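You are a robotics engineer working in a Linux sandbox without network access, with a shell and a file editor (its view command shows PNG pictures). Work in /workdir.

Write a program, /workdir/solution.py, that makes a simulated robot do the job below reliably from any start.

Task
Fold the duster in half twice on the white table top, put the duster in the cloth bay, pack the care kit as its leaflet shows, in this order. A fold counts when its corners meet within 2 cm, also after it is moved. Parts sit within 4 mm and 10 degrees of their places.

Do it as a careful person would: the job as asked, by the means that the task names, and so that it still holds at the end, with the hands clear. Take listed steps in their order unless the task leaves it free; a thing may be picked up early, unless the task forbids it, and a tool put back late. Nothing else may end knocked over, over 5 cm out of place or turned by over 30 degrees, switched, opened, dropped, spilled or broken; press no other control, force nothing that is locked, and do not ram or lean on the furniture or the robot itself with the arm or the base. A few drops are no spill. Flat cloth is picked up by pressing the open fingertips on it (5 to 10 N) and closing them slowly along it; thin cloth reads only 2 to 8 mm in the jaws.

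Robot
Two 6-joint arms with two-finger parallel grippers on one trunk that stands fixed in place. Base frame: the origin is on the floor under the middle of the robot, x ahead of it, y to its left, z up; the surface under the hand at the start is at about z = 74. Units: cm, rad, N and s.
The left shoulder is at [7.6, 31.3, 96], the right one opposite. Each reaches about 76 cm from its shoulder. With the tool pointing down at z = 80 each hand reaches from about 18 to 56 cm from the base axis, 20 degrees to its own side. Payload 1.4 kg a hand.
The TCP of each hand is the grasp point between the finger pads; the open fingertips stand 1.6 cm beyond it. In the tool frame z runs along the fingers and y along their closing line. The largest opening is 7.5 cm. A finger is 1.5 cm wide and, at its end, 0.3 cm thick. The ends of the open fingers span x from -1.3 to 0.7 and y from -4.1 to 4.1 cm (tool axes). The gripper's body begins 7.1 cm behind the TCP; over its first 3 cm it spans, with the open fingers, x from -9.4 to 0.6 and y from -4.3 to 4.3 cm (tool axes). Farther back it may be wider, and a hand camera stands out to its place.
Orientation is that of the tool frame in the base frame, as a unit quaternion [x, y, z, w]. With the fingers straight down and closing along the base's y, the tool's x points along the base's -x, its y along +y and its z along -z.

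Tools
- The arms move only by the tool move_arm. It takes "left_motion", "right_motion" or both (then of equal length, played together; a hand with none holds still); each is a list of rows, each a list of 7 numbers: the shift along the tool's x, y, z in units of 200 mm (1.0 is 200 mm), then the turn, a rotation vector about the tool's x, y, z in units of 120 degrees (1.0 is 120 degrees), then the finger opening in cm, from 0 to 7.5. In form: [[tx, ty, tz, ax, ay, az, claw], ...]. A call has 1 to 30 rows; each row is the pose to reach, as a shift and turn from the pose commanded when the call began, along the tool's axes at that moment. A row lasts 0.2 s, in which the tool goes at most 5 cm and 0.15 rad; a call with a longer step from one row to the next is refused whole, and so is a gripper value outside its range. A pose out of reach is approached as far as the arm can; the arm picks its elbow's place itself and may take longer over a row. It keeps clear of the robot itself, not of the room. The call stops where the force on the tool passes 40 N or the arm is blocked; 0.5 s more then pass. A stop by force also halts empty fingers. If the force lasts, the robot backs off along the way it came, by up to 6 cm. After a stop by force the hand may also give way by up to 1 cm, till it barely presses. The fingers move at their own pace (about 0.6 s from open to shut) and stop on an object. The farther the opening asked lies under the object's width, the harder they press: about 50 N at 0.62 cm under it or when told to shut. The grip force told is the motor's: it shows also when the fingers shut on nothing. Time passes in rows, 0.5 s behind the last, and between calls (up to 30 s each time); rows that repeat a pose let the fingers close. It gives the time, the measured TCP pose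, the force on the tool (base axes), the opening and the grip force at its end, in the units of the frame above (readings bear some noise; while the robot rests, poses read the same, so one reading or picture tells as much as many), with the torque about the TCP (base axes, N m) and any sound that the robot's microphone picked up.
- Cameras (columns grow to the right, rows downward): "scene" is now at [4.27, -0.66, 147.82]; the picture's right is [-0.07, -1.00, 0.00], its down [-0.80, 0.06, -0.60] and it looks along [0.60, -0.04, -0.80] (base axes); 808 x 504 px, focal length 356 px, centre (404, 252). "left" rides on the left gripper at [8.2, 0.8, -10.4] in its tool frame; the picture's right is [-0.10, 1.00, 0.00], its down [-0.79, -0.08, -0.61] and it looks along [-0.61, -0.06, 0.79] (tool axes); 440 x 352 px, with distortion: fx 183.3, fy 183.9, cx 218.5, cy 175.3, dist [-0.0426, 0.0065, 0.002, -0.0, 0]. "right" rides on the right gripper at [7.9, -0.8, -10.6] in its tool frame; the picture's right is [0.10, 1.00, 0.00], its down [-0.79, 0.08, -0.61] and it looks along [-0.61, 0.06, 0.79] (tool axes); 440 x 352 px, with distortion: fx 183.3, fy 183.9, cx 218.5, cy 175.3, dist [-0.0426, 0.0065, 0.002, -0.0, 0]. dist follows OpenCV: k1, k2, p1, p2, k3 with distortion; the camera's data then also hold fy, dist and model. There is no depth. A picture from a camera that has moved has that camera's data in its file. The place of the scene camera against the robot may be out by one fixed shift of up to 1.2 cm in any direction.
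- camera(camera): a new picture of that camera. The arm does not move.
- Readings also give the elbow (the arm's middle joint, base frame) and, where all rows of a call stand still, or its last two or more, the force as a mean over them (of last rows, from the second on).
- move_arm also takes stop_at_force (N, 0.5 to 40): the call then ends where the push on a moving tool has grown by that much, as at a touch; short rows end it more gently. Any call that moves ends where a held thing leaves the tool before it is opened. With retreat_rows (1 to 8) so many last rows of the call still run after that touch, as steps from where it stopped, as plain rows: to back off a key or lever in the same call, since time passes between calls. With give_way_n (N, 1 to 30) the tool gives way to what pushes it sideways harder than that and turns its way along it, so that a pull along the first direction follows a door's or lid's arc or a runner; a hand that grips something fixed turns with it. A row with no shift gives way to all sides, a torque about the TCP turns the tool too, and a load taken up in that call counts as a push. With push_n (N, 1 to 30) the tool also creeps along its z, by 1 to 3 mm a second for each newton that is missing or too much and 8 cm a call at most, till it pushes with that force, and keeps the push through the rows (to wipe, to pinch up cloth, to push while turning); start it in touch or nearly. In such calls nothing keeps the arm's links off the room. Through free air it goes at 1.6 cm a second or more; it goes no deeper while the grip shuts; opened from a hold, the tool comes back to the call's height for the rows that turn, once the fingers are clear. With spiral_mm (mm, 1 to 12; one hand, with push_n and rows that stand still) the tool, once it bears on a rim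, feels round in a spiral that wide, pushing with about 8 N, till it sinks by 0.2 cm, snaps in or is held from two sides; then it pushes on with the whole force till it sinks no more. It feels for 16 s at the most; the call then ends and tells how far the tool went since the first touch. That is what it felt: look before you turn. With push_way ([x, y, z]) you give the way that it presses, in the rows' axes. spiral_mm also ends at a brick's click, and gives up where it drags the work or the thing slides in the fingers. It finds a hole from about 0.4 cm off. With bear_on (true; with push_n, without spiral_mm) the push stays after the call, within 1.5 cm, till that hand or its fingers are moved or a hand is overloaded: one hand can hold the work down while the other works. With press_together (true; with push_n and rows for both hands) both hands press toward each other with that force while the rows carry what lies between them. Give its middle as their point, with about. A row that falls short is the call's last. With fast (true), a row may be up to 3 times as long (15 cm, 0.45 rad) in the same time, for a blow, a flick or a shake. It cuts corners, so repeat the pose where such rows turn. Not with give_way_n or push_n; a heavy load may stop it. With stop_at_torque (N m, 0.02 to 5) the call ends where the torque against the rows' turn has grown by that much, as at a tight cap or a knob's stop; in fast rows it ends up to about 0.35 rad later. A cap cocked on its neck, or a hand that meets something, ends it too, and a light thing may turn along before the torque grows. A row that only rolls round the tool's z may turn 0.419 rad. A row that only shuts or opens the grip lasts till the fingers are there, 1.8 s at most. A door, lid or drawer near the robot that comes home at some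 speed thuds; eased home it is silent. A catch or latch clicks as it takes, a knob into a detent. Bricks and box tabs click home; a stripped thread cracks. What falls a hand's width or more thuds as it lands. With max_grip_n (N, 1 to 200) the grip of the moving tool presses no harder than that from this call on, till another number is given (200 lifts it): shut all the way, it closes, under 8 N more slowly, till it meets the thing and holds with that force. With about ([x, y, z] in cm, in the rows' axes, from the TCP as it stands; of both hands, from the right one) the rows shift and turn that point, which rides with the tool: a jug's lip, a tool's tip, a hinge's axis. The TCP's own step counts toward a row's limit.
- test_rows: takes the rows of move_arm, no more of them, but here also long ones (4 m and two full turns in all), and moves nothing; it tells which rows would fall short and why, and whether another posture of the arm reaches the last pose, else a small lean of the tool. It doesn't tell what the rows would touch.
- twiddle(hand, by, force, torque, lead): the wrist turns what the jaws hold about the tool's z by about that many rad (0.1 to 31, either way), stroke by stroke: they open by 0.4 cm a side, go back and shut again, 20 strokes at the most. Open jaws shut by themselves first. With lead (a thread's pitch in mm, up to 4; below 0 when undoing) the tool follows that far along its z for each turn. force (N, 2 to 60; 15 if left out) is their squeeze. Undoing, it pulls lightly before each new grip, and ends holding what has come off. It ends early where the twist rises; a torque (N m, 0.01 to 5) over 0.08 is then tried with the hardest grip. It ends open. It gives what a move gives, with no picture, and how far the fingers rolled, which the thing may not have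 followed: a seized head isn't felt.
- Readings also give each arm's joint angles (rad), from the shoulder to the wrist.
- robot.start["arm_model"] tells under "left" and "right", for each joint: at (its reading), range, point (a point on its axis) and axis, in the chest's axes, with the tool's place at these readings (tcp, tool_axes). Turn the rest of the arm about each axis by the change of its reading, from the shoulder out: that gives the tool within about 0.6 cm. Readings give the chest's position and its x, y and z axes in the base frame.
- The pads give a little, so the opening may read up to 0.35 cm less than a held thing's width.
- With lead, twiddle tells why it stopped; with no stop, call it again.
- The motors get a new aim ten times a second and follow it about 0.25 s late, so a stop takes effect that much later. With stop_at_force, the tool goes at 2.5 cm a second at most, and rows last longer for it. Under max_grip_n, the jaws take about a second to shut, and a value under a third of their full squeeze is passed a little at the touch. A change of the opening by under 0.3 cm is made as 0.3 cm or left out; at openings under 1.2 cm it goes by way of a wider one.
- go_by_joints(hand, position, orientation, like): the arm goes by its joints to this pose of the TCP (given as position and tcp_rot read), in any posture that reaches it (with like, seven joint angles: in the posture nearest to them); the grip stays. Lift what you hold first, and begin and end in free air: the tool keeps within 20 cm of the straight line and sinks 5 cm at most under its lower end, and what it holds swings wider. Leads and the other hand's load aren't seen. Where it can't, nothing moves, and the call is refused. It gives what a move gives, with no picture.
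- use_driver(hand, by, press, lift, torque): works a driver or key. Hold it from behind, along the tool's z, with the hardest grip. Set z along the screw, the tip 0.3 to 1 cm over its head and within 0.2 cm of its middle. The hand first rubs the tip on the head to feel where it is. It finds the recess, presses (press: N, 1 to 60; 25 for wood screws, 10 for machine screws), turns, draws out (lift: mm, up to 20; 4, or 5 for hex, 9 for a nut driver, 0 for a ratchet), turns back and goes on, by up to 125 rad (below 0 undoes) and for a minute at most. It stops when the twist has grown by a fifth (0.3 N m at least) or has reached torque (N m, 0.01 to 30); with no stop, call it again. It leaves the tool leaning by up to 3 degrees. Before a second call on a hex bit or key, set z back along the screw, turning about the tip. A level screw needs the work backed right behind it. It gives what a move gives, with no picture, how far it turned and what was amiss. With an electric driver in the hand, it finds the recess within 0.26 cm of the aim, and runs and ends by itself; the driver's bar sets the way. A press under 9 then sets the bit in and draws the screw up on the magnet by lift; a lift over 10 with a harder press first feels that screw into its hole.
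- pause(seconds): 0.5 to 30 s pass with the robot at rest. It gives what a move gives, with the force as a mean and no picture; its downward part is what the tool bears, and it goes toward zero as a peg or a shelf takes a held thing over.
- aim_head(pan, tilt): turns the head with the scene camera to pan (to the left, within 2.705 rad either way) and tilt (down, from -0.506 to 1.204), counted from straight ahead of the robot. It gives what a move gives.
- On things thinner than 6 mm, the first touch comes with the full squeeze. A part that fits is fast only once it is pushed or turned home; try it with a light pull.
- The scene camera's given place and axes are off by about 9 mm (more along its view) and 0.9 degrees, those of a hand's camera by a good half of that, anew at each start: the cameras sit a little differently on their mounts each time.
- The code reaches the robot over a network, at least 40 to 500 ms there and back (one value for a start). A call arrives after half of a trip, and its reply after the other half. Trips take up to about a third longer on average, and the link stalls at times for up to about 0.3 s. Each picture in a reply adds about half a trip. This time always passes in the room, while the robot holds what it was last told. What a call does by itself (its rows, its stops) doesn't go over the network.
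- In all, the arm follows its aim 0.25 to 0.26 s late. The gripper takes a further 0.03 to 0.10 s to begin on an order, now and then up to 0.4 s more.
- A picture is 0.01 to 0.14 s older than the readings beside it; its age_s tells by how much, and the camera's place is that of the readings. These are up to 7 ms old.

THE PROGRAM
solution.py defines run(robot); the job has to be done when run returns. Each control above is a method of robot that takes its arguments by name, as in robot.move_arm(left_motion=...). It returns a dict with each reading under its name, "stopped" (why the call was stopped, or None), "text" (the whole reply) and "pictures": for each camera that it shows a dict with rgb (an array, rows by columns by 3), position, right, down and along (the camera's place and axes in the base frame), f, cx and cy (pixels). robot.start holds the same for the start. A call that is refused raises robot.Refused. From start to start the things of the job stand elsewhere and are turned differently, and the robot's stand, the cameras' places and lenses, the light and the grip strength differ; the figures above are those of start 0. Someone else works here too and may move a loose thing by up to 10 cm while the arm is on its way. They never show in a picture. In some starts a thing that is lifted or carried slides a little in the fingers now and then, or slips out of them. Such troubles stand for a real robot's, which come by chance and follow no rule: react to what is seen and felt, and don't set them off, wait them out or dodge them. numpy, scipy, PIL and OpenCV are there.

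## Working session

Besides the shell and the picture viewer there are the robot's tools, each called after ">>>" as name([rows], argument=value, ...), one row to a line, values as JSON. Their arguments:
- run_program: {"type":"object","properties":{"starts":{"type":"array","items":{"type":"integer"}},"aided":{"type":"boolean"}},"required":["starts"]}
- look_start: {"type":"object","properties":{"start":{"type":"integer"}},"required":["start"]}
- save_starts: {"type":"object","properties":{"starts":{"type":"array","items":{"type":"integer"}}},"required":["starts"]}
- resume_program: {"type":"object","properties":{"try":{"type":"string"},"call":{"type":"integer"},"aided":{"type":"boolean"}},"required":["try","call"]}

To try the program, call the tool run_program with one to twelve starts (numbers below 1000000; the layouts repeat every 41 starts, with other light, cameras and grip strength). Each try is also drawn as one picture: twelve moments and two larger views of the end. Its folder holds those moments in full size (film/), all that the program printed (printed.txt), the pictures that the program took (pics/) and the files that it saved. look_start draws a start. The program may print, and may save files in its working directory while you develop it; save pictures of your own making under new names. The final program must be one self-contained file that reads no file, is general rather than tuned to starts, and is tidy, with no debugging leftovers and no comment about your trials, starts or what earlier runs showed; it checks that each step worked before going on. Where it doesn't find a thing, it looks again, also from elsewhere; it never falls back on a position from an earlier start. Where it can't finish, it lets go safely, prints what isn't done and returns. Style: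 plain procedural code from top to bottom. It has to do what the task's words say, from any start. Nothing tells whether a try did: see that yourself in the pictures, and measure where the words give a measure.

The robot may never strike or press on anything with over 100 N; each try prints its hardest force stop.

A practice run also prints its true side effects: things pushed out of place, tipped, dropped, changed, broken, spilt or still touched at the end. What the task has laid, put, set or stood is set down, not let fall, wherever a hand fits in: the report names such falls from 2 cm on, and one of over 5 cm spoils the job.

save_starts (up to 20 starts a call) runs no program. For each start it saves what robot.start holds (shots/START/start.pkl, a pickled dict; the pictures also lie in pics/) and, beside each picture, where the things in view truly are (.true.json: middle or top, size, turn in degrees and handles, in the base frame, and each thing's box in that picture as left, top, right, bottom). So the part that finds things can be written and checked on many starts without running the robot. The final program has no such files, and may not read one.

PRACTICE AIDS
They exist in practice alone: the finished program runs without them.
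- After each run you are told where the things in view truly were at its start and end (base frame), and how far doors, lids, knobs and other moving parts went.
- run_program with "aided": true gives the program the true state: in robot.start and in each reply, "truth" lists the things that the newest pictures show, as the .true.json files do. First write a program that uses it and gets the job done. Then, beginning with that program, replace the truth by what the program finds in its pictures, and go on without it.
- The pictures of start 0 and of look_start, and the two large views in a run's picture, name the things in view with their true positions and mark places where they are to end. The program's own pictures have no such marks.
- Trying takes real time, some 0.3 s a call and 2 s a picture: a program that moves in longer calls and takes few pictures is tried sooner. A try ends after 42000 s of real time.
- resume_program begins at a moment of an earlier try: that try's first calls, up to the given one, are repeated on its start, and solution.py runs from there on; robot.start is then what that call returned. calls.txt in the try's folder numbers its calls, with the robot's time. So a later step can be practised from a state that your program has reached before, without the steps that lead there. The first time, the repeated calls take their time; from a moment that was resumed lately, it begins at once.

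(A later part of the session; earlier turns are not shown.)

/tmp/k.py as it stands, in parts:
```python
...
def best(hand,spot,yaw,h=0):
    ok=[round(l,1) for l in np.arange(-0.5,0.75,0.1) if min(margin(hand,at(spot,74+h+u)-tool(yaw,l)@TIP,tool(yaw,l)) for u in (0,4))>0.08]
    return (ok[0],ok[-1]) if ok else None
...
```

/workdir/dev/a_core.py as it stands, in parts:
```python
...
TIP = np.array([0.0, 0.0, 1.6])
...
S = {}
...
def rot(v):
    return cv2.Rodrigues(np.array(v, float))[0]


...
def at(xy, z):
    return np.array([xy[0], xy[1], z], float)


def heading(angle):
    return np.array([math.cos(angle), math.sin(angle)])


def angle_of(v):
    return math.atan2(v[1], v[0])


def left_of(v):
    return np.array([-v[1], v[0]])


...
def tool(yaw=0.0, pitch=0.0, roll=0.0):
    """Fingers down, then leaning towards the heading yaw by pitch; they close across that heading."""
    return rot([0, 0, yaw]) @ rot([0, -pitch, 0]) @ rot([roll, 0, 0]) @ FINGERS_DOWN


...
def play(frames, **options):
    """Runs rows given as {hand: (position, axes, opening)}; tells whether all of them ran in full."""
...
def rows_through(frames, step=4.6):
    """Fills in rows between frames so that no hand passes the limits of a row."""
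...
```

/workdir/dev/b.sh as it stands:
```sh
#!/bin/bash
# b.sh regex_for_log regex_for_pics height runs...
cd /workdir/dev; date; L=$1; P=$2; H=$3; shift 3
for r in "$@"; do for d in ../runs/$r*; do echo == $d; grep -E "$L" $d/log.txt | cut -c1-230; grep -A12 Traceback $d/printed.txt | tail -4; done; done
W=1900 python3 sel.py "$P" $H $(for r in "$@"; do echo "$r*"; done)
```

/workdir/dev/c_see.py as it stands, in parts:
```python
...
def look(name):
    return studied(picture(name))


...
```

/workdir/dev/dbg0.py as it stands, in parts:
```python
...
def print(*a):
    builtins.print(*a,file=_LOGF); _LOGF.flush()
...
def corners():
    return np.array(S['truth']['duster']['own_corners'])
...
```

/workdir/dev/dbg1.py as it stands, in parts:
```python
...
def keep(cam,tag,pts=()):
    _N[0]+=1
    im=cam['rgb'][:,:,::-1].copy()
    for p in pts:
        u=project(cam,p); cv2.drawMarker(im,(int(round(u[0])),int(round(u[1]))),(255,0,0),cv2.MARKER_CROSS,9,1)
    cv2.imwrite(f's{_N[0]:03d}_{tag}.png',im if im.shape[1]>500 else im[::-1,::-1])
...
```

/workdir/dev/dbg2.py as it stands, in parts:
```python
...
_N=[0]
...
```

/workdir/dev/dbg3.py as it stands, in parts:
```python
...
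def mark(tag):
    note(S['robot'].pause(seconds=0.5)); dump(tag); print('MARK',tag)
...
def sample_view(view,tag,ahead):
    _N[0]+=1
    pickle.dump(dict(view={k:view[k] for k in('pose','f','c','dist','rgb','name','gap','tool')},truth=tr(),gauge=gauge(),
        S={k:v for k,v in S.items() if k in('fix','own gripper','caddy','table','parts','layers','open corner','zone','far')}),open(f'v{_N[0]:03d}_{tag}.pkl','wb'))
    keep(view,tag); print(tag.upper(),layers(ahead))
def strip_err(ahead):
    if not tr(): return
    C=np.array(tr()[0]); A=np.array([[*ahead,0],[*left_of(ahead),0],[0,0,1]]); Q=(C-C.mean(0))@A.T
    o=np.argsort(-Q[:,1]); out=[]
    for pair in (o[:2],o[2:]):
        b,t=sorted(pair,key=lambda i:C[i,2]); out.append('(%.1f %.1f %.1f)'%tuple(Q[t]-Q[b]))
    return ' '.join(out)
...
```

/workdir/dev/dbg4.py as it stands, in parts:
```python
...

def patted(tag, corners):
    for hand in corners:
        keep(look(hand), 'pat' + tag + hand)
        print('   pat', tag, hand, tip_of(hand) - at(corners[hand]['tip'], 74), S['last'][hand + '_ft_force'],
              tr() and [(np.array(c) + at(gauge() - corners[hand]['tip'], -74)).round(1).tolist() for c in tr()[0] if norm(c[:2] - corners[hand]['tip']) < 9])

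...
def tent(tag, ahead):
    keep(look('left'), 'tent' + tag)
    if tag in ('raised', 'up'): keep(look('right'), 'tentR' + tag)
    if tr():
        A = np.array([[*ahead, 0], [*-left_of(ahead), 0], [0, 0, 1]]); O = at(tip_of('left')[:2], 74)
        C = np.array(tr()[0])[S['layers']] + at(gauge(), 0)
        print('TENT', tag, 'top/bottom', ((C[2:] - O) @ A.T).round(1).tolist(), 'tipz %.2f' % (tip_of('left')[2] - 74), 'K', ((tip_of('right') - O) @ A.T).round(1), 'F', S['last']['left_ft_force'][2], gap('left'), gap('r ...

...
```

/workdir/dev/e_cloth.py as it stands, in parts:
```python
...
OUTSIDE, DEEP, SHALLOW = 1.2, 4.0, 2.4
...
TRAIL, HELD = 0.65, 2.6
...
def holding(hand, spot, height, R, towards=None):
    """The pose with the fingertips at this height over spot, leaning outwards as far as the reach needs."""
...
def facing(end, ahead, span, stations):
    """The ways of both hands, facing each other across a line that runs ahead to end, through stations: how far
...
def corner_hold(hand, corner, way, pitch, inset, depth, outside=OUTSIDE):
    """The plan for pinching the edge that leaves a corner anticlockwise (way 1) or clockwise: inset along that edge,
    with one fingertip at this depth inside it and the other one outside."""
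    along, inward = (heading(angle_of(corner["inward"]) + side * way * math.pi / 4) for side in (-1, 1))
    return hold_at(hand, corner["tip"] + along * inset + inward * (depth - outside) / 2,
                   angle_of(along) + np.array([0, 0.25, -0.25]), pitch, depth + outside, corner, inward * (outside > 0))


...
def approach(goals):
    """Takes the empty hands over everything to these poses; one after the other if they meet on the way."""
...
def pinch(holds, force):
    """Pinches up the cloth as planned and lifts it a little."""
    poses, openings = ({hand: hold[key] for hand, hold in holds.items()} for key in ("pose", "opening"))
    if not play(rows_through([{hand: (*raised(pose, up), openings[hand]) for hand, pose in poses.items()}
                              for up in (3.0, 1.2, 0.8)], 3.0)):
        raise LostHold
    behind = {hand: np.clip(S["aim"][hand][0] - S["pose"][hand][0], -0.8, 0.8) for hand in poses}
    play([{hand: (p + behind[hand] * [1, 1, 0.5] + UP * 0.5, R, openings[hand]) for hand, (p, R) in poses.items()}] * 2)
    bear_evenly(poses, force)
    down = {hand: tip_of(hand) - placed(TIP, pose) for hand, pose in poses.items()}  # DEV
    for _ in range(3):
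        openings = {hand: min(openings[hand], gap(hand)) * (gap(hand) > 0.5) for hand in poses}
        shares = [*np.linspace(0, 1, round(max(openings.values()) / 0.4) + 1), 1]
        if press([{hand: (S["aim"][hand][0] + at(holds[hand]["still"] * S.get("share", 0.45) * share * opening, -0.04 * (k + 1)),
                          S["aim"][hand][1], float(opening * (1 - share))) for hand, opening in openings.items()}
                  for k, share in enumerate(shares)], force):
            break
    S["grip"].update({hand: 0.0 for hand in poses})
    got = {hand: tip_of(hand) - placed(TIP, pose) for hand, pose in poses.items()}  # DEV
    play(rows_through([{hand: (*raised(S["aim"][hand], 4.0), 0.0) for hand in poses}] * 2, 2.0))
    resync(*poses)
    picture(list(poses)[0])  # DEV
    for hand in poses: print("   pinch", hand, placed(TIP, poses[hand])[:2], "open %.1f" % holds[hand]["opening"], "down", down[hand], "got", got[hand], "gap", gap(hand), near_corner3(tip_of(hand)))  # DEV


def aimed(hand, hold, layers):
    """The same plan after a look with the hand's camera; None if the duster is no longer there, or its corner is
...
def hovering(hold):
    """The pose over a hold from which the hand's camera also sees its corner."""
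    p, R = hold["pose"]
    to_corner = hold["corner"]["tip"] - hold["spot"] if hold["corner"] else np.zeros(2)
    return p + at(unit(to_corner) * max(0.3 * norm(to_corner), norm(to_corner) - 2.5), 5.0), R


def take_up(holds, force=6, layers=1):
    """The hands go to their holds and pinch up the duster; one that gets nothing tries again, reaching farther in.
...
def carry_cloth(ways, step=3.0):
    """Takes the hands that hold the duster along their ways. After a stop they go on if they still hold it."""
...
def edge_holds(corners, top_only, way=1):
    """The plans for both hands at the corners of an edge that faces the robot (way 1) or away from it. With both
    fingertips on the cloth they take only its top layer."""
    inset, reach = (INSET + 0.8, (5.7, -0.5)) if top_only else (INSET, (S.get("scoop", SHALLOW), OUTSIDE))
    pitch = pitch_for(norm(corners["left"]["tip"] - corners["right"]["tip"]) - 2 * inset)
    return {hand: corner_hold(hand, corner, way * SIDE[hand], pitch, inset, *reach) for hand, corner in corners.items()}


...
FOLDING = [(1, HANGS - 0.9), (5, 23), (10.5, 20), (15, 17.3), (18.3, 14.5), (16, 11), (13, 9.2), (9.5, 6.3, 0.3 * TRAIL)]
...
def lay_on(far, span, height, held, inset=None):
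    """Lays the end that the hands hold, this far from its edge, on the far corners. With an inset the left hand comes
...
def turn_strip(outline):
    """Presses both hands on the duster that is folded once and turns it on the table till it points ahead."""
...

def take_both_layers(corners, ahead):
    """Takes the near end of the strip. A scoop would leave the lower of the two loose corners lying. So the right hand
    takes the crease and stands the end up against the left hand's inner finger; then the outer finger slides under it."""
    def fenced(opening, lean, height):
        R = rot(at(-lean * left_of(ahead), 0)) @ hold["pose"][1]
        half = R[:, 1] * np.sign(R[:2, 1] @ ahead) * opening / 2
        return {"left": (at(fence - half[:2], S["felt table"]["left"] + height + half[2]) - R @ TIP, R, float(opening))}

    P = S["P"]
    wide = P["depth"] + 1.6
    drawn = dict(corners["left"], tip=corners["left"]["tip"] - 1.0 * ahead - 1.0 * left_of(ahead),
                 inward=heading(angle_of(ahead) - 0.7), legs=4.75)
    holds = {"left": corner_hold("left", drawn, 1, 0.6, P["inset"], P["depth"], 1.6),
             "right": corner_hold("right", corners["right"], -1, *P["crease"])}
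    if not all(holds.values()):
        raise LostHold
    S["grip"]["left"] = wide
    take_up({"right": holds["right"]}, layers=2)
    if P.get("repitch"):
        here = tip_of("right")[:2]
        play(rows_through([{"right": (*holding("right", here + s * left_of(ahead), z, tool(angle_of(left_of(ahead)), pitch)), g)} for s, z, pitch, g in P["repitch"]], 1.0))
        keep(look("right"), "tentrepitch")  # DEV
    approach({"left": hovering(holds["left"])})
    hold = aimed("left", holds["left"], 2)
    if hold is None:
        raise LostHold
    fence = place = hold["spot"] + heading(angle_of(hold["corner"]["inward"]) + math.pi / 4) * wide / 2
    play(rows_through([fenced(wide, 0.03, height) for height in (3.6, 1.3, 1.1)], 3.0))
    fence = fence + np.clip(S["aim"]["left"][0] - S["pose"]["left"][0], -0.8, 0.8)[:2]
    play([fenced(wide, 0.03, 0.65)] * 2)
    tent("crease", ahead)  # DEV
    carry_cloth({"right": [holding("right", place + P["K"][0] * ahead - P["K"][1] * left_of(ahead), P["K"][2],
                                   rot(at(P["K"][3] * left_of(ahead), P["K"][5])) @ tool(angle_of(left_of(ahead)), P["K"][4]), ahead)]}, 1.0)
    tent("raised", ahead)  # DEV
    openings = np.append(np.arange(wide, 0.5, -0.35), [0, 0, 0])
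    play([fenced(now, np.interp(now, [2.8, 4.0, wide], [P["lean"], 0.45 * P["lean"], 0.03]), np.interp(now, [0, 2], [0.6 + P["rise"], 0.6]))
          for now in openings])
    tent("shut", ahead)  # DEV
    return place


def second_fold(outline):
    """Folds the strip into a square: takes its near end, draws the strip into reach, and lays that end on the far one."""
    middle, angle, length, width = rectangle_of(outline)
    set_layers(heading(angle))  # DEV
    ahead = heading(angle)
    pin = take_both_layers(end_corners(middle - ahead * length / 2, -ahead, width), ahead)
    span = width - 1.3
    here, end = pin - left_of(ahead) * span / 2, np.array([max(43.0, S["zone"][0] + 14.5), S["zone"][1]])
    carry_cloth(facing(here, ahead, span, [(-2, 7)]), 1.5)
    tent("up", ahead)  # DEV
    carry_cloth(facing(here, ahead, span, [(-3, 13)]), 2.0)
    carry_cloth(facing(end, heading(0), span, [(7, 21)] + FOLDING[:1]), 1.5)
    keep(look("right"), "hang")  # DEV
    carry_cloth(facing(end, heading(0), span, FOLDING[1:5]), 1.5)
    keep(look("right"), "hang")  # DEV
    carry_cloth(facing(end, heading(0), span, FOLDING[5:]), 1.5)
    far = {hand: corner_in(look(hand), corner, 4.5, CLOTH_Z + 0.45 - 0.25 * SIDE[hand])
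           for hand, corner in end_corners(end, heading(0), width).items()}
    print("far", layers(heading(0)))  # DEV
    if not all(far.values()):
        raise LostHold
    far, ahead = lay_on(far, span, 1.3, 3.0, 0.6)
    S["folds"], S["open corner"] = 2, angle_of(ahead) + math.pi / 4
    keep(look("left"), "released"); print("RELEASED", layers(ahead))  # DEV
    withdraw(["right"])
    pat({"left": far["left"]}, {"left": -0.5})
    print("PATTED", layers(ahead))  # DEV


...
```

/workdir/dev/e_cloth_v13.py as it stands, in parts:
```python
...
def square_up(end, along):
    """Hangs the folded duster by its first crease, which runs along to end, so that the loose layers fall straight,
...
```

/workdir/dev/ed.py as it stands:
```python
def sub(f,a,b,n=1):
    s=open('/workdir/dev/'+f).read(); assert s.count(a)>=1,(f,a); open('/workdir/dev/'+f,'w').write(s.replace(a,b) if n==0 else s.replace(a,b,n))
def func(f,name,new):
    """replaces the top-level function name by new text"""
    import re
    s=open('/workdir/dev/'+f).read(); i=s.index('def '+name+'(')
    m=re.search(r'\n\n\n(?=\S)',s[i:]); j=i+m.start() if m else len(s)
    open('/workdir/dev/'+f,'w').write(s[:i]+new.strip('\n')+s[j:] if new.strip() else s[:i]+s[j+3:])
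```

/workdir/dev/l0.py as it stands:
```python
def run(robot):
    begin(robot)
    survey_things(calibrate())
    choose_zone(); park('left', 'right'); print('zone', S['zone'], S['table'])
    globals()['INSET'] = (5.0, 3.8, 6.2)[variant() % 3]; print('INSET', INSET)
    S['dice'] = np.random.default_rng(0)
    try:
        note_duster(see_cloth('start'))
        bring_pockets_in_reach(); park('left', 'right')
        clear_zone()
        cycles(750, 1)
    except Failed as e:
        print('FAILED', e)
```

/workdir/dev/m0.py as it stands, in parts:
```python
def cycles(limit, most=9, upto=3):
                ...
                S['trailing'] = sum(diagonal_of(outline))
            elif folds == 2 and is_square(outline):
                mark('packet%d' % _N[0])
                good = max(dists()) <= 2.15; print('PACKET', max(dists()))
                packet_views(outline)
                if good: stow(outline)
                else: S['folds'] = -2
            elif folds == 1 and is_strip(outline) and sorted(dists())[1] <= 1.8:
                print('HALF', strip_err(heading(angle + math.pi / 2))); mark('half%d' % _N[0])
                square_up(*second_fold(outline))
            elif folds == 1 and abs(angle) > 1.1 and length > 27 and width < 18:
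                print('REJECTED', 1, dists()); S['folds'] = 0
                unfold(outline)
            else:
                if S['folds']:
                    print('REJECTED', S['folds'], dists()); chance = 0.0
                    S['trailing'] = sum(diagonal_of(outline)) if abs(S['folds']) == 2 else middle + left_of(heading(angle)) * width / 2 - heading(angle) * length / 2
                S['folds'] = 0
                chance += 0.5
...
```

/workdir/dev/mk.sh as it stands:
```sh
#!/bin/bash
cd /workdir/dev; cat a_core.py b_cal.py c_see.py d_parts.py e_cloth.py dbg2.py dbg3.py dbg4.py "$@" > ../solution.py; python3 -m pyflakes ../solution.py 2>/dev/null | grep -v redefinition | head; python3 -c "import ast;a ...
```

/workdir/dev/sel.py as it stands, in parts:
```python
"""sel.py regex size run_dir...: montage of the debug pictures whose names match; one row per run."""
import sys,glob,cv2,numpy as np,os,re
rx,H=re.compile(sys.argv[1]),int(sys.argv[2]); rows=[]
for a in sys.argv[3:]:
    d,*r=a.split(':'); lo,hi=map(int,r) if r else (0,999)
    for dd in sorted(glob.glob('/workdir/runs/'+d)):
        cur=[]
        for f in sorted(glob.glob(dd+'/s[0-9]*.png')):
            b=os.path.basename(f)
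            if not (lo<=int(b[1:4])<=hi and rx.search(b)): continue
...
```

```bash
cd /workdir/dev; ./b.sh 'TENT|DIFF|PATTED|depth|MARK|PLAY|pinch|START|LOST' 'tent|diff' 200 160 161 162
```

```text
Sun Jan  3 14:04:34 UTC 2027
== ../runs/160_start14
 458.2 {'depth': 4.2, 'inset': 1.4, 'lean': 0.55, 'rise': 0.4, 'K': (4.5, 6.0, 7.0, 0.4, 0.85, 0.0), 'crease': (0.62, 1.5, 4.0, 1.2)}
 458.2 START (-0.3 -0.2 0.2) (-28.0 0.0 0.3) (-29.1 0.2 0.2) max 29.1
 478.1    pinch right [31.02 -4.73] open 5.2 down [ 0.14 -0.05 -0.29] got [ 2.28  0.37 -0.27] gap 0.22 (3, [-2.9, 11.3, -1.2])
 487.2 TENT crease top/bottom [[-0.8, -1.2, 0.7], [-1.2, -1.6, 0.7]] tipz 0.65 K [3.2 9.7 2. ] F 0.8 5.77 0.22 far [58.   6.4 74.2]
 489.5 TENT raised top/bottom [[1.1, -1.8, 3.5], [0.7, -1.3, 3.7]] tipz 0.65 K [7.7 5.4 7. ] F 0.4 5.77 0.22 far [57.9  6.5 74.2]
 494.2 TENT shut top/bottom [[-2.1, -0.2, 4.4], [-2.1, 0.3, 4.5]] tipz 1.17 K [4.8 5.7 7. ] F 2.2 0.22 0.22 far [56.5  7.3 74.1]
 496.0 TENT up top/bottom [[-0.2, -0.1, 10.8], [-0.1, 0.6, 10.9]] tipz 6.89 K [ 0.5 11.5  7.1] F 0.5 0.22 0.22 far [55.8  7.4 74.2]
== ../runs/161_start14
 458.2 {'depth': 4.2, 'inset': 1.4, 'lean': 0.55, 'rise': 0.4, 'K': (5.5, 7.0, 5.5, 0.6, 0.45, 0.2), 'crease': (0.38, 1.2, 4.0, 1.2)}
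 458.2 START (-0.3 -0.2 0.2) (-28.0 0.0 0.3) (-29.1 0.2 0.2) max 29.1
 480.4    pinch right [31.   -4.83] open 5.2 down [ 0.01 -0.14 -0.28] got [ 2.1   0.17 -0.25] gap 0.22 (3, [-3.2, 10.7, -1.7])
 489.5 TENT crease top/bottom [[-0.9, -0.6, 0.5], [-1.3, -1.0, 0.4]] tipz 0.71 K [3.3 9.8 2.2] F 0.5 5.77 0.22 far [58.1  6.5 74.2]
 491.9 TENT raised top/bottom [[1.7, -2.0, 3.7], [1.1, -2.0, 3.8]] tipz 0.71 K [8.7 6.6 5.7] F 0.1 5.77 0.22 far [58.1  6.5 74.2]
 496.9 TENT shut top/bottom [[-1.7, -0.2, 4.2], [-1.7, 0.1, 4.1]] tipz 1.27 K [5.8 6.8 5.8] F 1.2 0.18 0.22 far [57.6  7.  74.2]
 498.6 TENT up top/bottom [[-0.1, -0.1, 10.4], [-0.2, 0.1, 10.4]] tipz 6.93 K [ 0.3 11.6  7. ] F 1.4 0.18 0.22 far [56.8  7.  74.2]
== ../runs/162_start14
 458.2 {'depth': 4.2, 'inset': 1.4, 'lean': 0.55, 'rise': 0.4, 'K': (5.5, 6.5, 5.5, 0.6, 0.55, 0.2), 'crease': (0.1, 0.7, 4.2, 1.2), 'repitch': [(0, 0.6, 0.1, 0), (0, 0.6, 0.1, 1.4), (0, 0.6, 0.1, 1.4), (1.3, 0.7, 0.62, 1.4), (1.3
 458.2 START (-0.3 -0.2 0.2) (-28.0 0.0 0.3) (-29.1 0.2 0.2) max 29.1
 475.4    pinch right [31.06 -5.24] open 5.4 down [-0.01 -0.2  -0.28] got [ 1.82 -0.45 -0.26] gap 0.18 (3, [-3.0, 12.3, -1.4])
 488.1 TENT crease top/bottom [[-1.0, -1.2, 0.2], [-1.5, -1.4, 0.1]] tipz 0.76 K [ 3.2 10.2  1.4] F -0.3 5.74 0.18 far [58.4  6.1 74.3]
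 490.6 TENT raised top/bottom [[-0.2, -0.6, 2.2], [-1.1, -1.8, 1.2]] tipz 0.76 K [8.6 6.2 5.8] F 0.4 5.74 0.15 far [58.4  6.1 74.3]
 495.3 TENT shut top/bottom [[-0.8, 0.1, 2.8], [-0.7, -1.9, 2.3]] tipz 1.36 K [5.5 5.9 5.8] F 1.2 0.18 0.15 far [58.4  6.1 74.3]
 497.2 TENT up top/bottom [[-0.1, 0.1, 8.8], [-0.1, -1.9, 8.4]] tipz 6.95 K [ 0.4 11.5  7.3] F -0.3 0.18 0.15 far [58.1  6.2 74.2]
```

View /tmp/m.png

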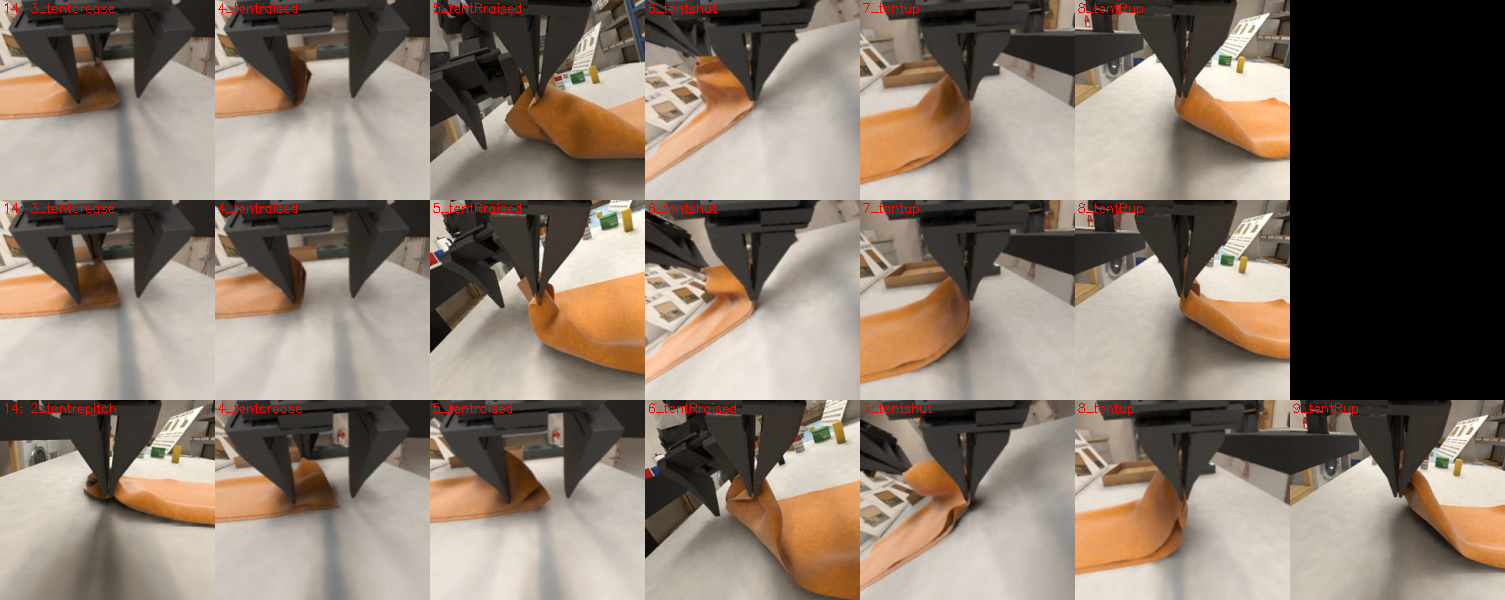

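```bash
cd /workdir/dev
cat > /tmp/e.py <<'E'
from ed import *
f='e_cloth.py'
func(f,'take_both_layers','''def take_both_layers(corners, ahead):
    """Takes the near end of the strip. A scoop would leave the lower of the two loose corners lying. So the right hand
    takes the crease and stands the end up against the left hand's inner finger; then the outer finger slides under it."""
    def fenced(opening, lean, height):
        R = rot(at(-lean * along, 0)) @ hold["pose"][1]
        half = R[:, 1] * np.sign(R[:2, 1] @ ahead) * opening / 2
        return {"left": (at(fence + behind - half[:2], S["felt table"]["left"] + height + half[2]) - R @ TIP, R, float(opening))}

    along, wide, behind = left_of(ahead), 5.8, 0.0
    drawn = dict(corners["left"], tip=corners["left"]["tip"] - ahead - along, inward=heading(angle_of(ahead) - 0.7), legs=4.75)
    holds = {"left": corner_hold("left", drawn, 1, 0.6, 1.8, 4.2, wide - 4.2),
             "right": corner_hold("right", corners["right"], -1, 0.38, 1.2, DEEP)}
    if not all(holds.values()):
        raise LostHold
    S["grip"]["left"] = wide
    take_up({"right": holds["right"]}, layers=2)
    approach({"left": hovering(holds["left"])})
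    hold = aimed("left", holds["left"], 2)
    if hold is None:
        raise LostHold
    fence = hold["spot"] + hold["still"] * wide / 2
    play(rows_through([fenced(wide, 0.03, height) for height in (3.6, 1.3, 1.1)], 3.0))
    behind = np.clip(S["aim"]["left"][0] - S["pose"]["left"][0], -0.8, 0.8)[:2]
    play([fenced(wide, 0.03, 0.65)] * 2)
    tent("crease", ahead)  # DEV
    carry_cloth({"right": [holding("right", fence + 5.5 * ahead - 7.0 * along, 5.5,
                                   rot(at(0.6 * along, 0.2)) @ tool(angle_of(along), 0.45), ahead)]}, 1.0)
    tent("raised", ahead)  # DEV
    play([fenced(opening, np.interp(opening, [2.8, 4.0, wide], [0.55, 0.25, 0.03]), np.interp(opening, [0, 2], [1.0, 0.6]))
          for opening in [*np.arange(wide, 0.5, -0.35), 0, 0, 0]])
    tent("shut", ahead)  # DEV
    return fence
''')
sub(f,'span = width - 1.3','span = width - 2.3')
sub(f,'S.get("share", 0.45)','0.5')
sub(f,'S.get("scoop", SHALLOW)','SHALLOW')
sub(f,'lay_on(far, span, 1.3, 3.0, 0.6)','lay_on(far, span, 1.3, 3.4, 0.5)')
sub(f,'''    keep(look("right"), "hang")  # DEV
    carry_cloth(facing(end, heading(0), span, FOLDING[1:5]), 1.5)
    keep(look("right"), "hang")  # DEV
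    carry_cloth(facing(end, heading(0), span, FOLDING[5:]), 1.5)
''','''    sample_view(look("scene"), "hang2", ahead)  # DEV
    carry_cloth(facing(end, heading(0), span, FOLDING[1:]), 1.5)
''')
sub('dbg3.py',"view={k:view[k] for k in(","view={k:view.get(k) for k in(")
sub('dbg3.py',"'zone','far')","'zone','far','pose','felt table')")
sub('dbg4.py',"def patted(tag, corners):\n","def patted(tag, corners):\n    return\n")
sub('dbg4.py',"    keep(look('left'), 'tent' + tag)\n","    sample_view(look('left'), 'tent' + tag, ahead) if tag == 'raised' else keep(look('left'), 'tent' + tag)\n")
sub('m0.py','''                print('HALF', strip_err(heading(angle + math.pi / 2))); mark('half%d' % _N[0])
                square_up(*second_fold(outline))
''','''                if abs(angle) > 0.2 or middle[0] < 44:
                    print('HALF', strip_err(heading(angle + math.pi / 2)))
                    turn_strip(outline)
                else:
                    print('TURNED', strip_err(heading(angle + math.pi / 2))); mark('turned%d' % _N[0])
                    second_fold(outline)
''')
E
PYTHONPATH=. python3 /tmp/e.py; sed -i '/INSET/d' l0.py; sed -i 's/cycles(750, 1)/cycles(750, 2)/' l0.py; ./mk.sh m0.py l0.py; cat mock.py | head -60; cat t13.py; cat s2.py
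```

```text
"""Ideal arms without cloth, to run code paths offline. usage: from mock import *; M=load(run,tag)"""
import os,pickle,glob,importlib.util,numpy as np,math,sys
from scipy.spatial.transform import Rotation
def load(run,tag):
    os.makedirs('/tmp/mock',exist_ok=True); os.chdir('/tmp/mock')
    spec=importlib.util.spec_from_file_location('sol','/workdir/solution.py'); M=importlib.util.module_from_spec(spec); spec.loader.exec_module(M)
    import builtins; M.print=builtins.print
    S=M.S; S.update(pickle.load(open(f'/workdir/runs/{run}/state_{tag}.pkl','rb')))
    class Robot:
        class Refused(Exception): pass
        def __init__(s): s.pose=dict(S['sent']); s.gap={h:7.5 for h in M.SIDE}; s.t=0; s.low=9
        def reply(s,text=''):
            r={'time':s.t,'stopped':None,'text':text}
            for h,(p,R) in s.pose.items():
                r.update({h+'_position':p,h+'_tcp_rot':Rotation.from_matrix(R).as_quat(),h+'_finger_gap':max(s.gap[h],0.2),h+'_ft_force':[0,0,7.],h+'_wrist_torque':[0,0,0.],h+'_gripper_force':0})
            return r
        def move_arm(s,**k):
            for h in M.SIDE:
                rows=k.get(h+'_motion')
                if not rows: continue
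                assert len(rows)<=30
                p0=s.pose[h]; last=p0
                for i,r in enumerate(rows):
                    p=M.chain(p0,(np.array(r[:3])*20,M.rot(np.array(r[3:6])*math.radians(120))))
                    assert M.norm(p[0]-last[0])<=(15 if k.get('fast') else 5) and M.norm(M.rotvec(last[1].T@p[1]))<=0.15,(h,i,M.norm(p[0]-last[0]),M.norm(M.rotvec(last[1].T@p[1])))
                    q=M.joints_for(h,*p); m=np.minimum(q-M.LOW,M.HIGH-q)
                    if m.min()<0: print('LIMIT',h,p[0].round(1),m.round(2),[f.name for f in __import__('traceback').extract_stack()][-6:-2])
                    last=p
                s.pose[h]=last; s.gap[h]=rows[-1][6]; n=len(rows)
            s.t+=0.2*n+0.8
            return s.reply()
        def test_rows(s,**k): return s.reply()
        def pause(s,seconds): return s.reply()
    S['robot']=Robot(); M.note(S['robot'].reply())
    V={h:pickle.load(open(glob.glob(f'/workdir/runs/081_start19/v*_one{h}.pkl')[0],'rb'))['view'] for h in M.SIDE}
    def picture(name):
        if name=='scene': return dict(V['left'],name='scene')
        return dict(V[name],pose=M.chain(S['pose'][name],S['fix'][name]['mount']),tool=S['pose'][name],gap=M.gap(name))
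    M.picture=picture
    M.corner_in=lambda view,corner,reach,z=0:dict(corner,blunt=False)
    return M
def outline_of(M,middle,angle,length,width):
    c=np.array([[1,1],[-1,1],[-1,-1],[1,-1],[1,1]])*[length/2,width/2]@M.rot([0,0,angle])[:2,:2].T+middle
    return np.vstack([np.linspace(a,b,round(M.norm(b-a)/0.25),endpoint=False) for a,b in zip(c,c[1:])])
from mock import *
M=load('128_start14','half'); S=M.S; M.print=lambda *a:None
S['P']=M.VARIANTS[0]
M.turn_strip(outline_of(M,np.array([36,0.5]),1.57,29,14.5)); M.withdraw()
M.second_fold(outline_of(M,S['zone']+[17,-1],0,29,14.5)); print(S['robot'].t)
print(M.rectangle_of(outline_of(M,np.array([36,0.5]),1.57,29,14.5)))
"""s2.py run_glob: compact story of each start"""
import sys,glob,re
for d in sorted(glob.glob('/workdir/runs/'+sys.argv[1])):
    L=open(d+'/log.txt').read().split('\n'); out=d.split('start')[-1]+':'
    for l in L:
        m=re.search(r'top (\d+) loop .*?\]\], ([\d.]+), ([\d.]+)\) area (\d+) \[(.*)\]',l)
        if m: out+=' %s=%d'%(m[1],float(m[2])*100); D=sorted(map(float,m[5].split(',')))
        m=re.search(r' (TURN|ENDS|TRAIL|EDGE|FLAT|LOST|REJECTED|FAILED|UNFOLD|FAR)',l)
        if m: out+={'TURN':' U','ENDS':' N','TRAIL':' T','EDGE':' E','FLAT':' F','UNFOLD':' unf','FAR':' f','LOST':' lost','REJECTED':' rej(%.1f %.1f %.1f)'%(D[0],D[1],D[-1]),'FAILED':' FAILED'}[m[1]]
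        if ' INSET' in l: out+=' '+l.split('INSET')[1]+':'
        if ' FOLDED' in l: out+=' FOLDED'+l.split('FOLDED')[1]
        if ' IRONED right' in l: out+=' IRON'+l.split('right')[1].split('moved')[0]
        if ' SCOOP' in l: out+=' SCOOP(%s %s)'%tuple(l.split('SCOOP')[1].split()[:2])
        if ' RELEASED' in l: out+=' REL'+l.split('max')[-1]
        if ' STRIP' in l: out+=' STRIP(%.1f %.1f)'%(D[0],D[1])
        if ' PACKET' in l: out+=' PACKET(%.1f)'%D[-1]
        if ' BAY' in l: out+=' BAY(%.1f)'%D[-1]
        if 'PLAY' in l and not out.endswith('!'): out+=' '+('slip' if 'left the tool' in l else 'arm' if 'other arm' in l else 'body' if 'body' in l else '?')+'!'
    print(out)
```

```bash
cd /workdir/dev; sed -i "/VARIANTS/d" t13.py; sed -i "s/S\['zone'\]+\[17,-1\]/S['zone']+[21,1]/" t13.py; PYTHONPATH=.:$PYTHONPATH python3 t13.py 2>&1 | tail
cat > s2.py <<'E'
"""s2.py run_glob: compact story of each start"""
import sys,glob,re
for d in sorted(glob.glob('/workdir/runs/'+sys.argv[1]),key=lambda d:int(d.split('start')[-1])):
    L=open(d+'/log.txt').read().split('\n'); out=d.split('start')[-1]+':'; D=[0]*6
    for l in L:
        m=re.search(r'top (\d+) loop .*?\]\], ([\d.]+), ([\d.]+)\) area (\d+) \[(.*)\]',l)
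        if m: out+=' %s=%d'%(m[1],float(m[2])*100); D=sorted(map(float,m[5].split(',')))
        m=re.search(r' (APEX|ENDS|TRAIL|EDGE|LOST|REJECTED|FAILED|UNFOLD|FAR)\b',l)
        if m: out+={'APEX':'+A','ENDS':' N','TRAIL':' T','EDGE':' E'+'t'*('True' in l),'UNFOLD':' unf','FAR':' f','LOST':' lost:'+''.join(re.findall(r"'(\w+)'",l)[-2:-1]),'REJECTED':' rej(%.1f %.1f %.1f)'%(D[0],D[1],D[-1]),'FAILED':' FAILED'+l.split('FAILED')[-1]}[m[1]]
        if ' FOLDED' in l: out+=' FOLDED@%d'%float(l.split()[0])+l.split('FOLDED')[1]
        if ' RELEASED' in l: out+=' REL'+l.split('max')[-1]
        if ' TURNED' in l: out+=' TURNED(%.1f %.1f)'%(D[0],D[1])
        if ' PACKET' in l: out+=' PACKET(%.1f)'%D[-1]
        if ' INBAY' in l: out+=' BAY(%.1f)@%d'%(D[-1],float(l.split()[0]))
        if 'PLAY' in l and 'left the tool' not in l and not out.endswith('!'): out+=' '+('arm' if 'other arm' in l else 'body' if 'body' in l else 'force' if 'force' in l else '?')+'!'
    try:
        if 'Traceback' in open(d+'/printed.txt').read(): out+=' CRASH'
    except OSError: pass
    print(out)
E
```

```text
101.0
(array([36. ,  0.5]), -1.5715926119608303, 29.0, 14.50000286102295)
```

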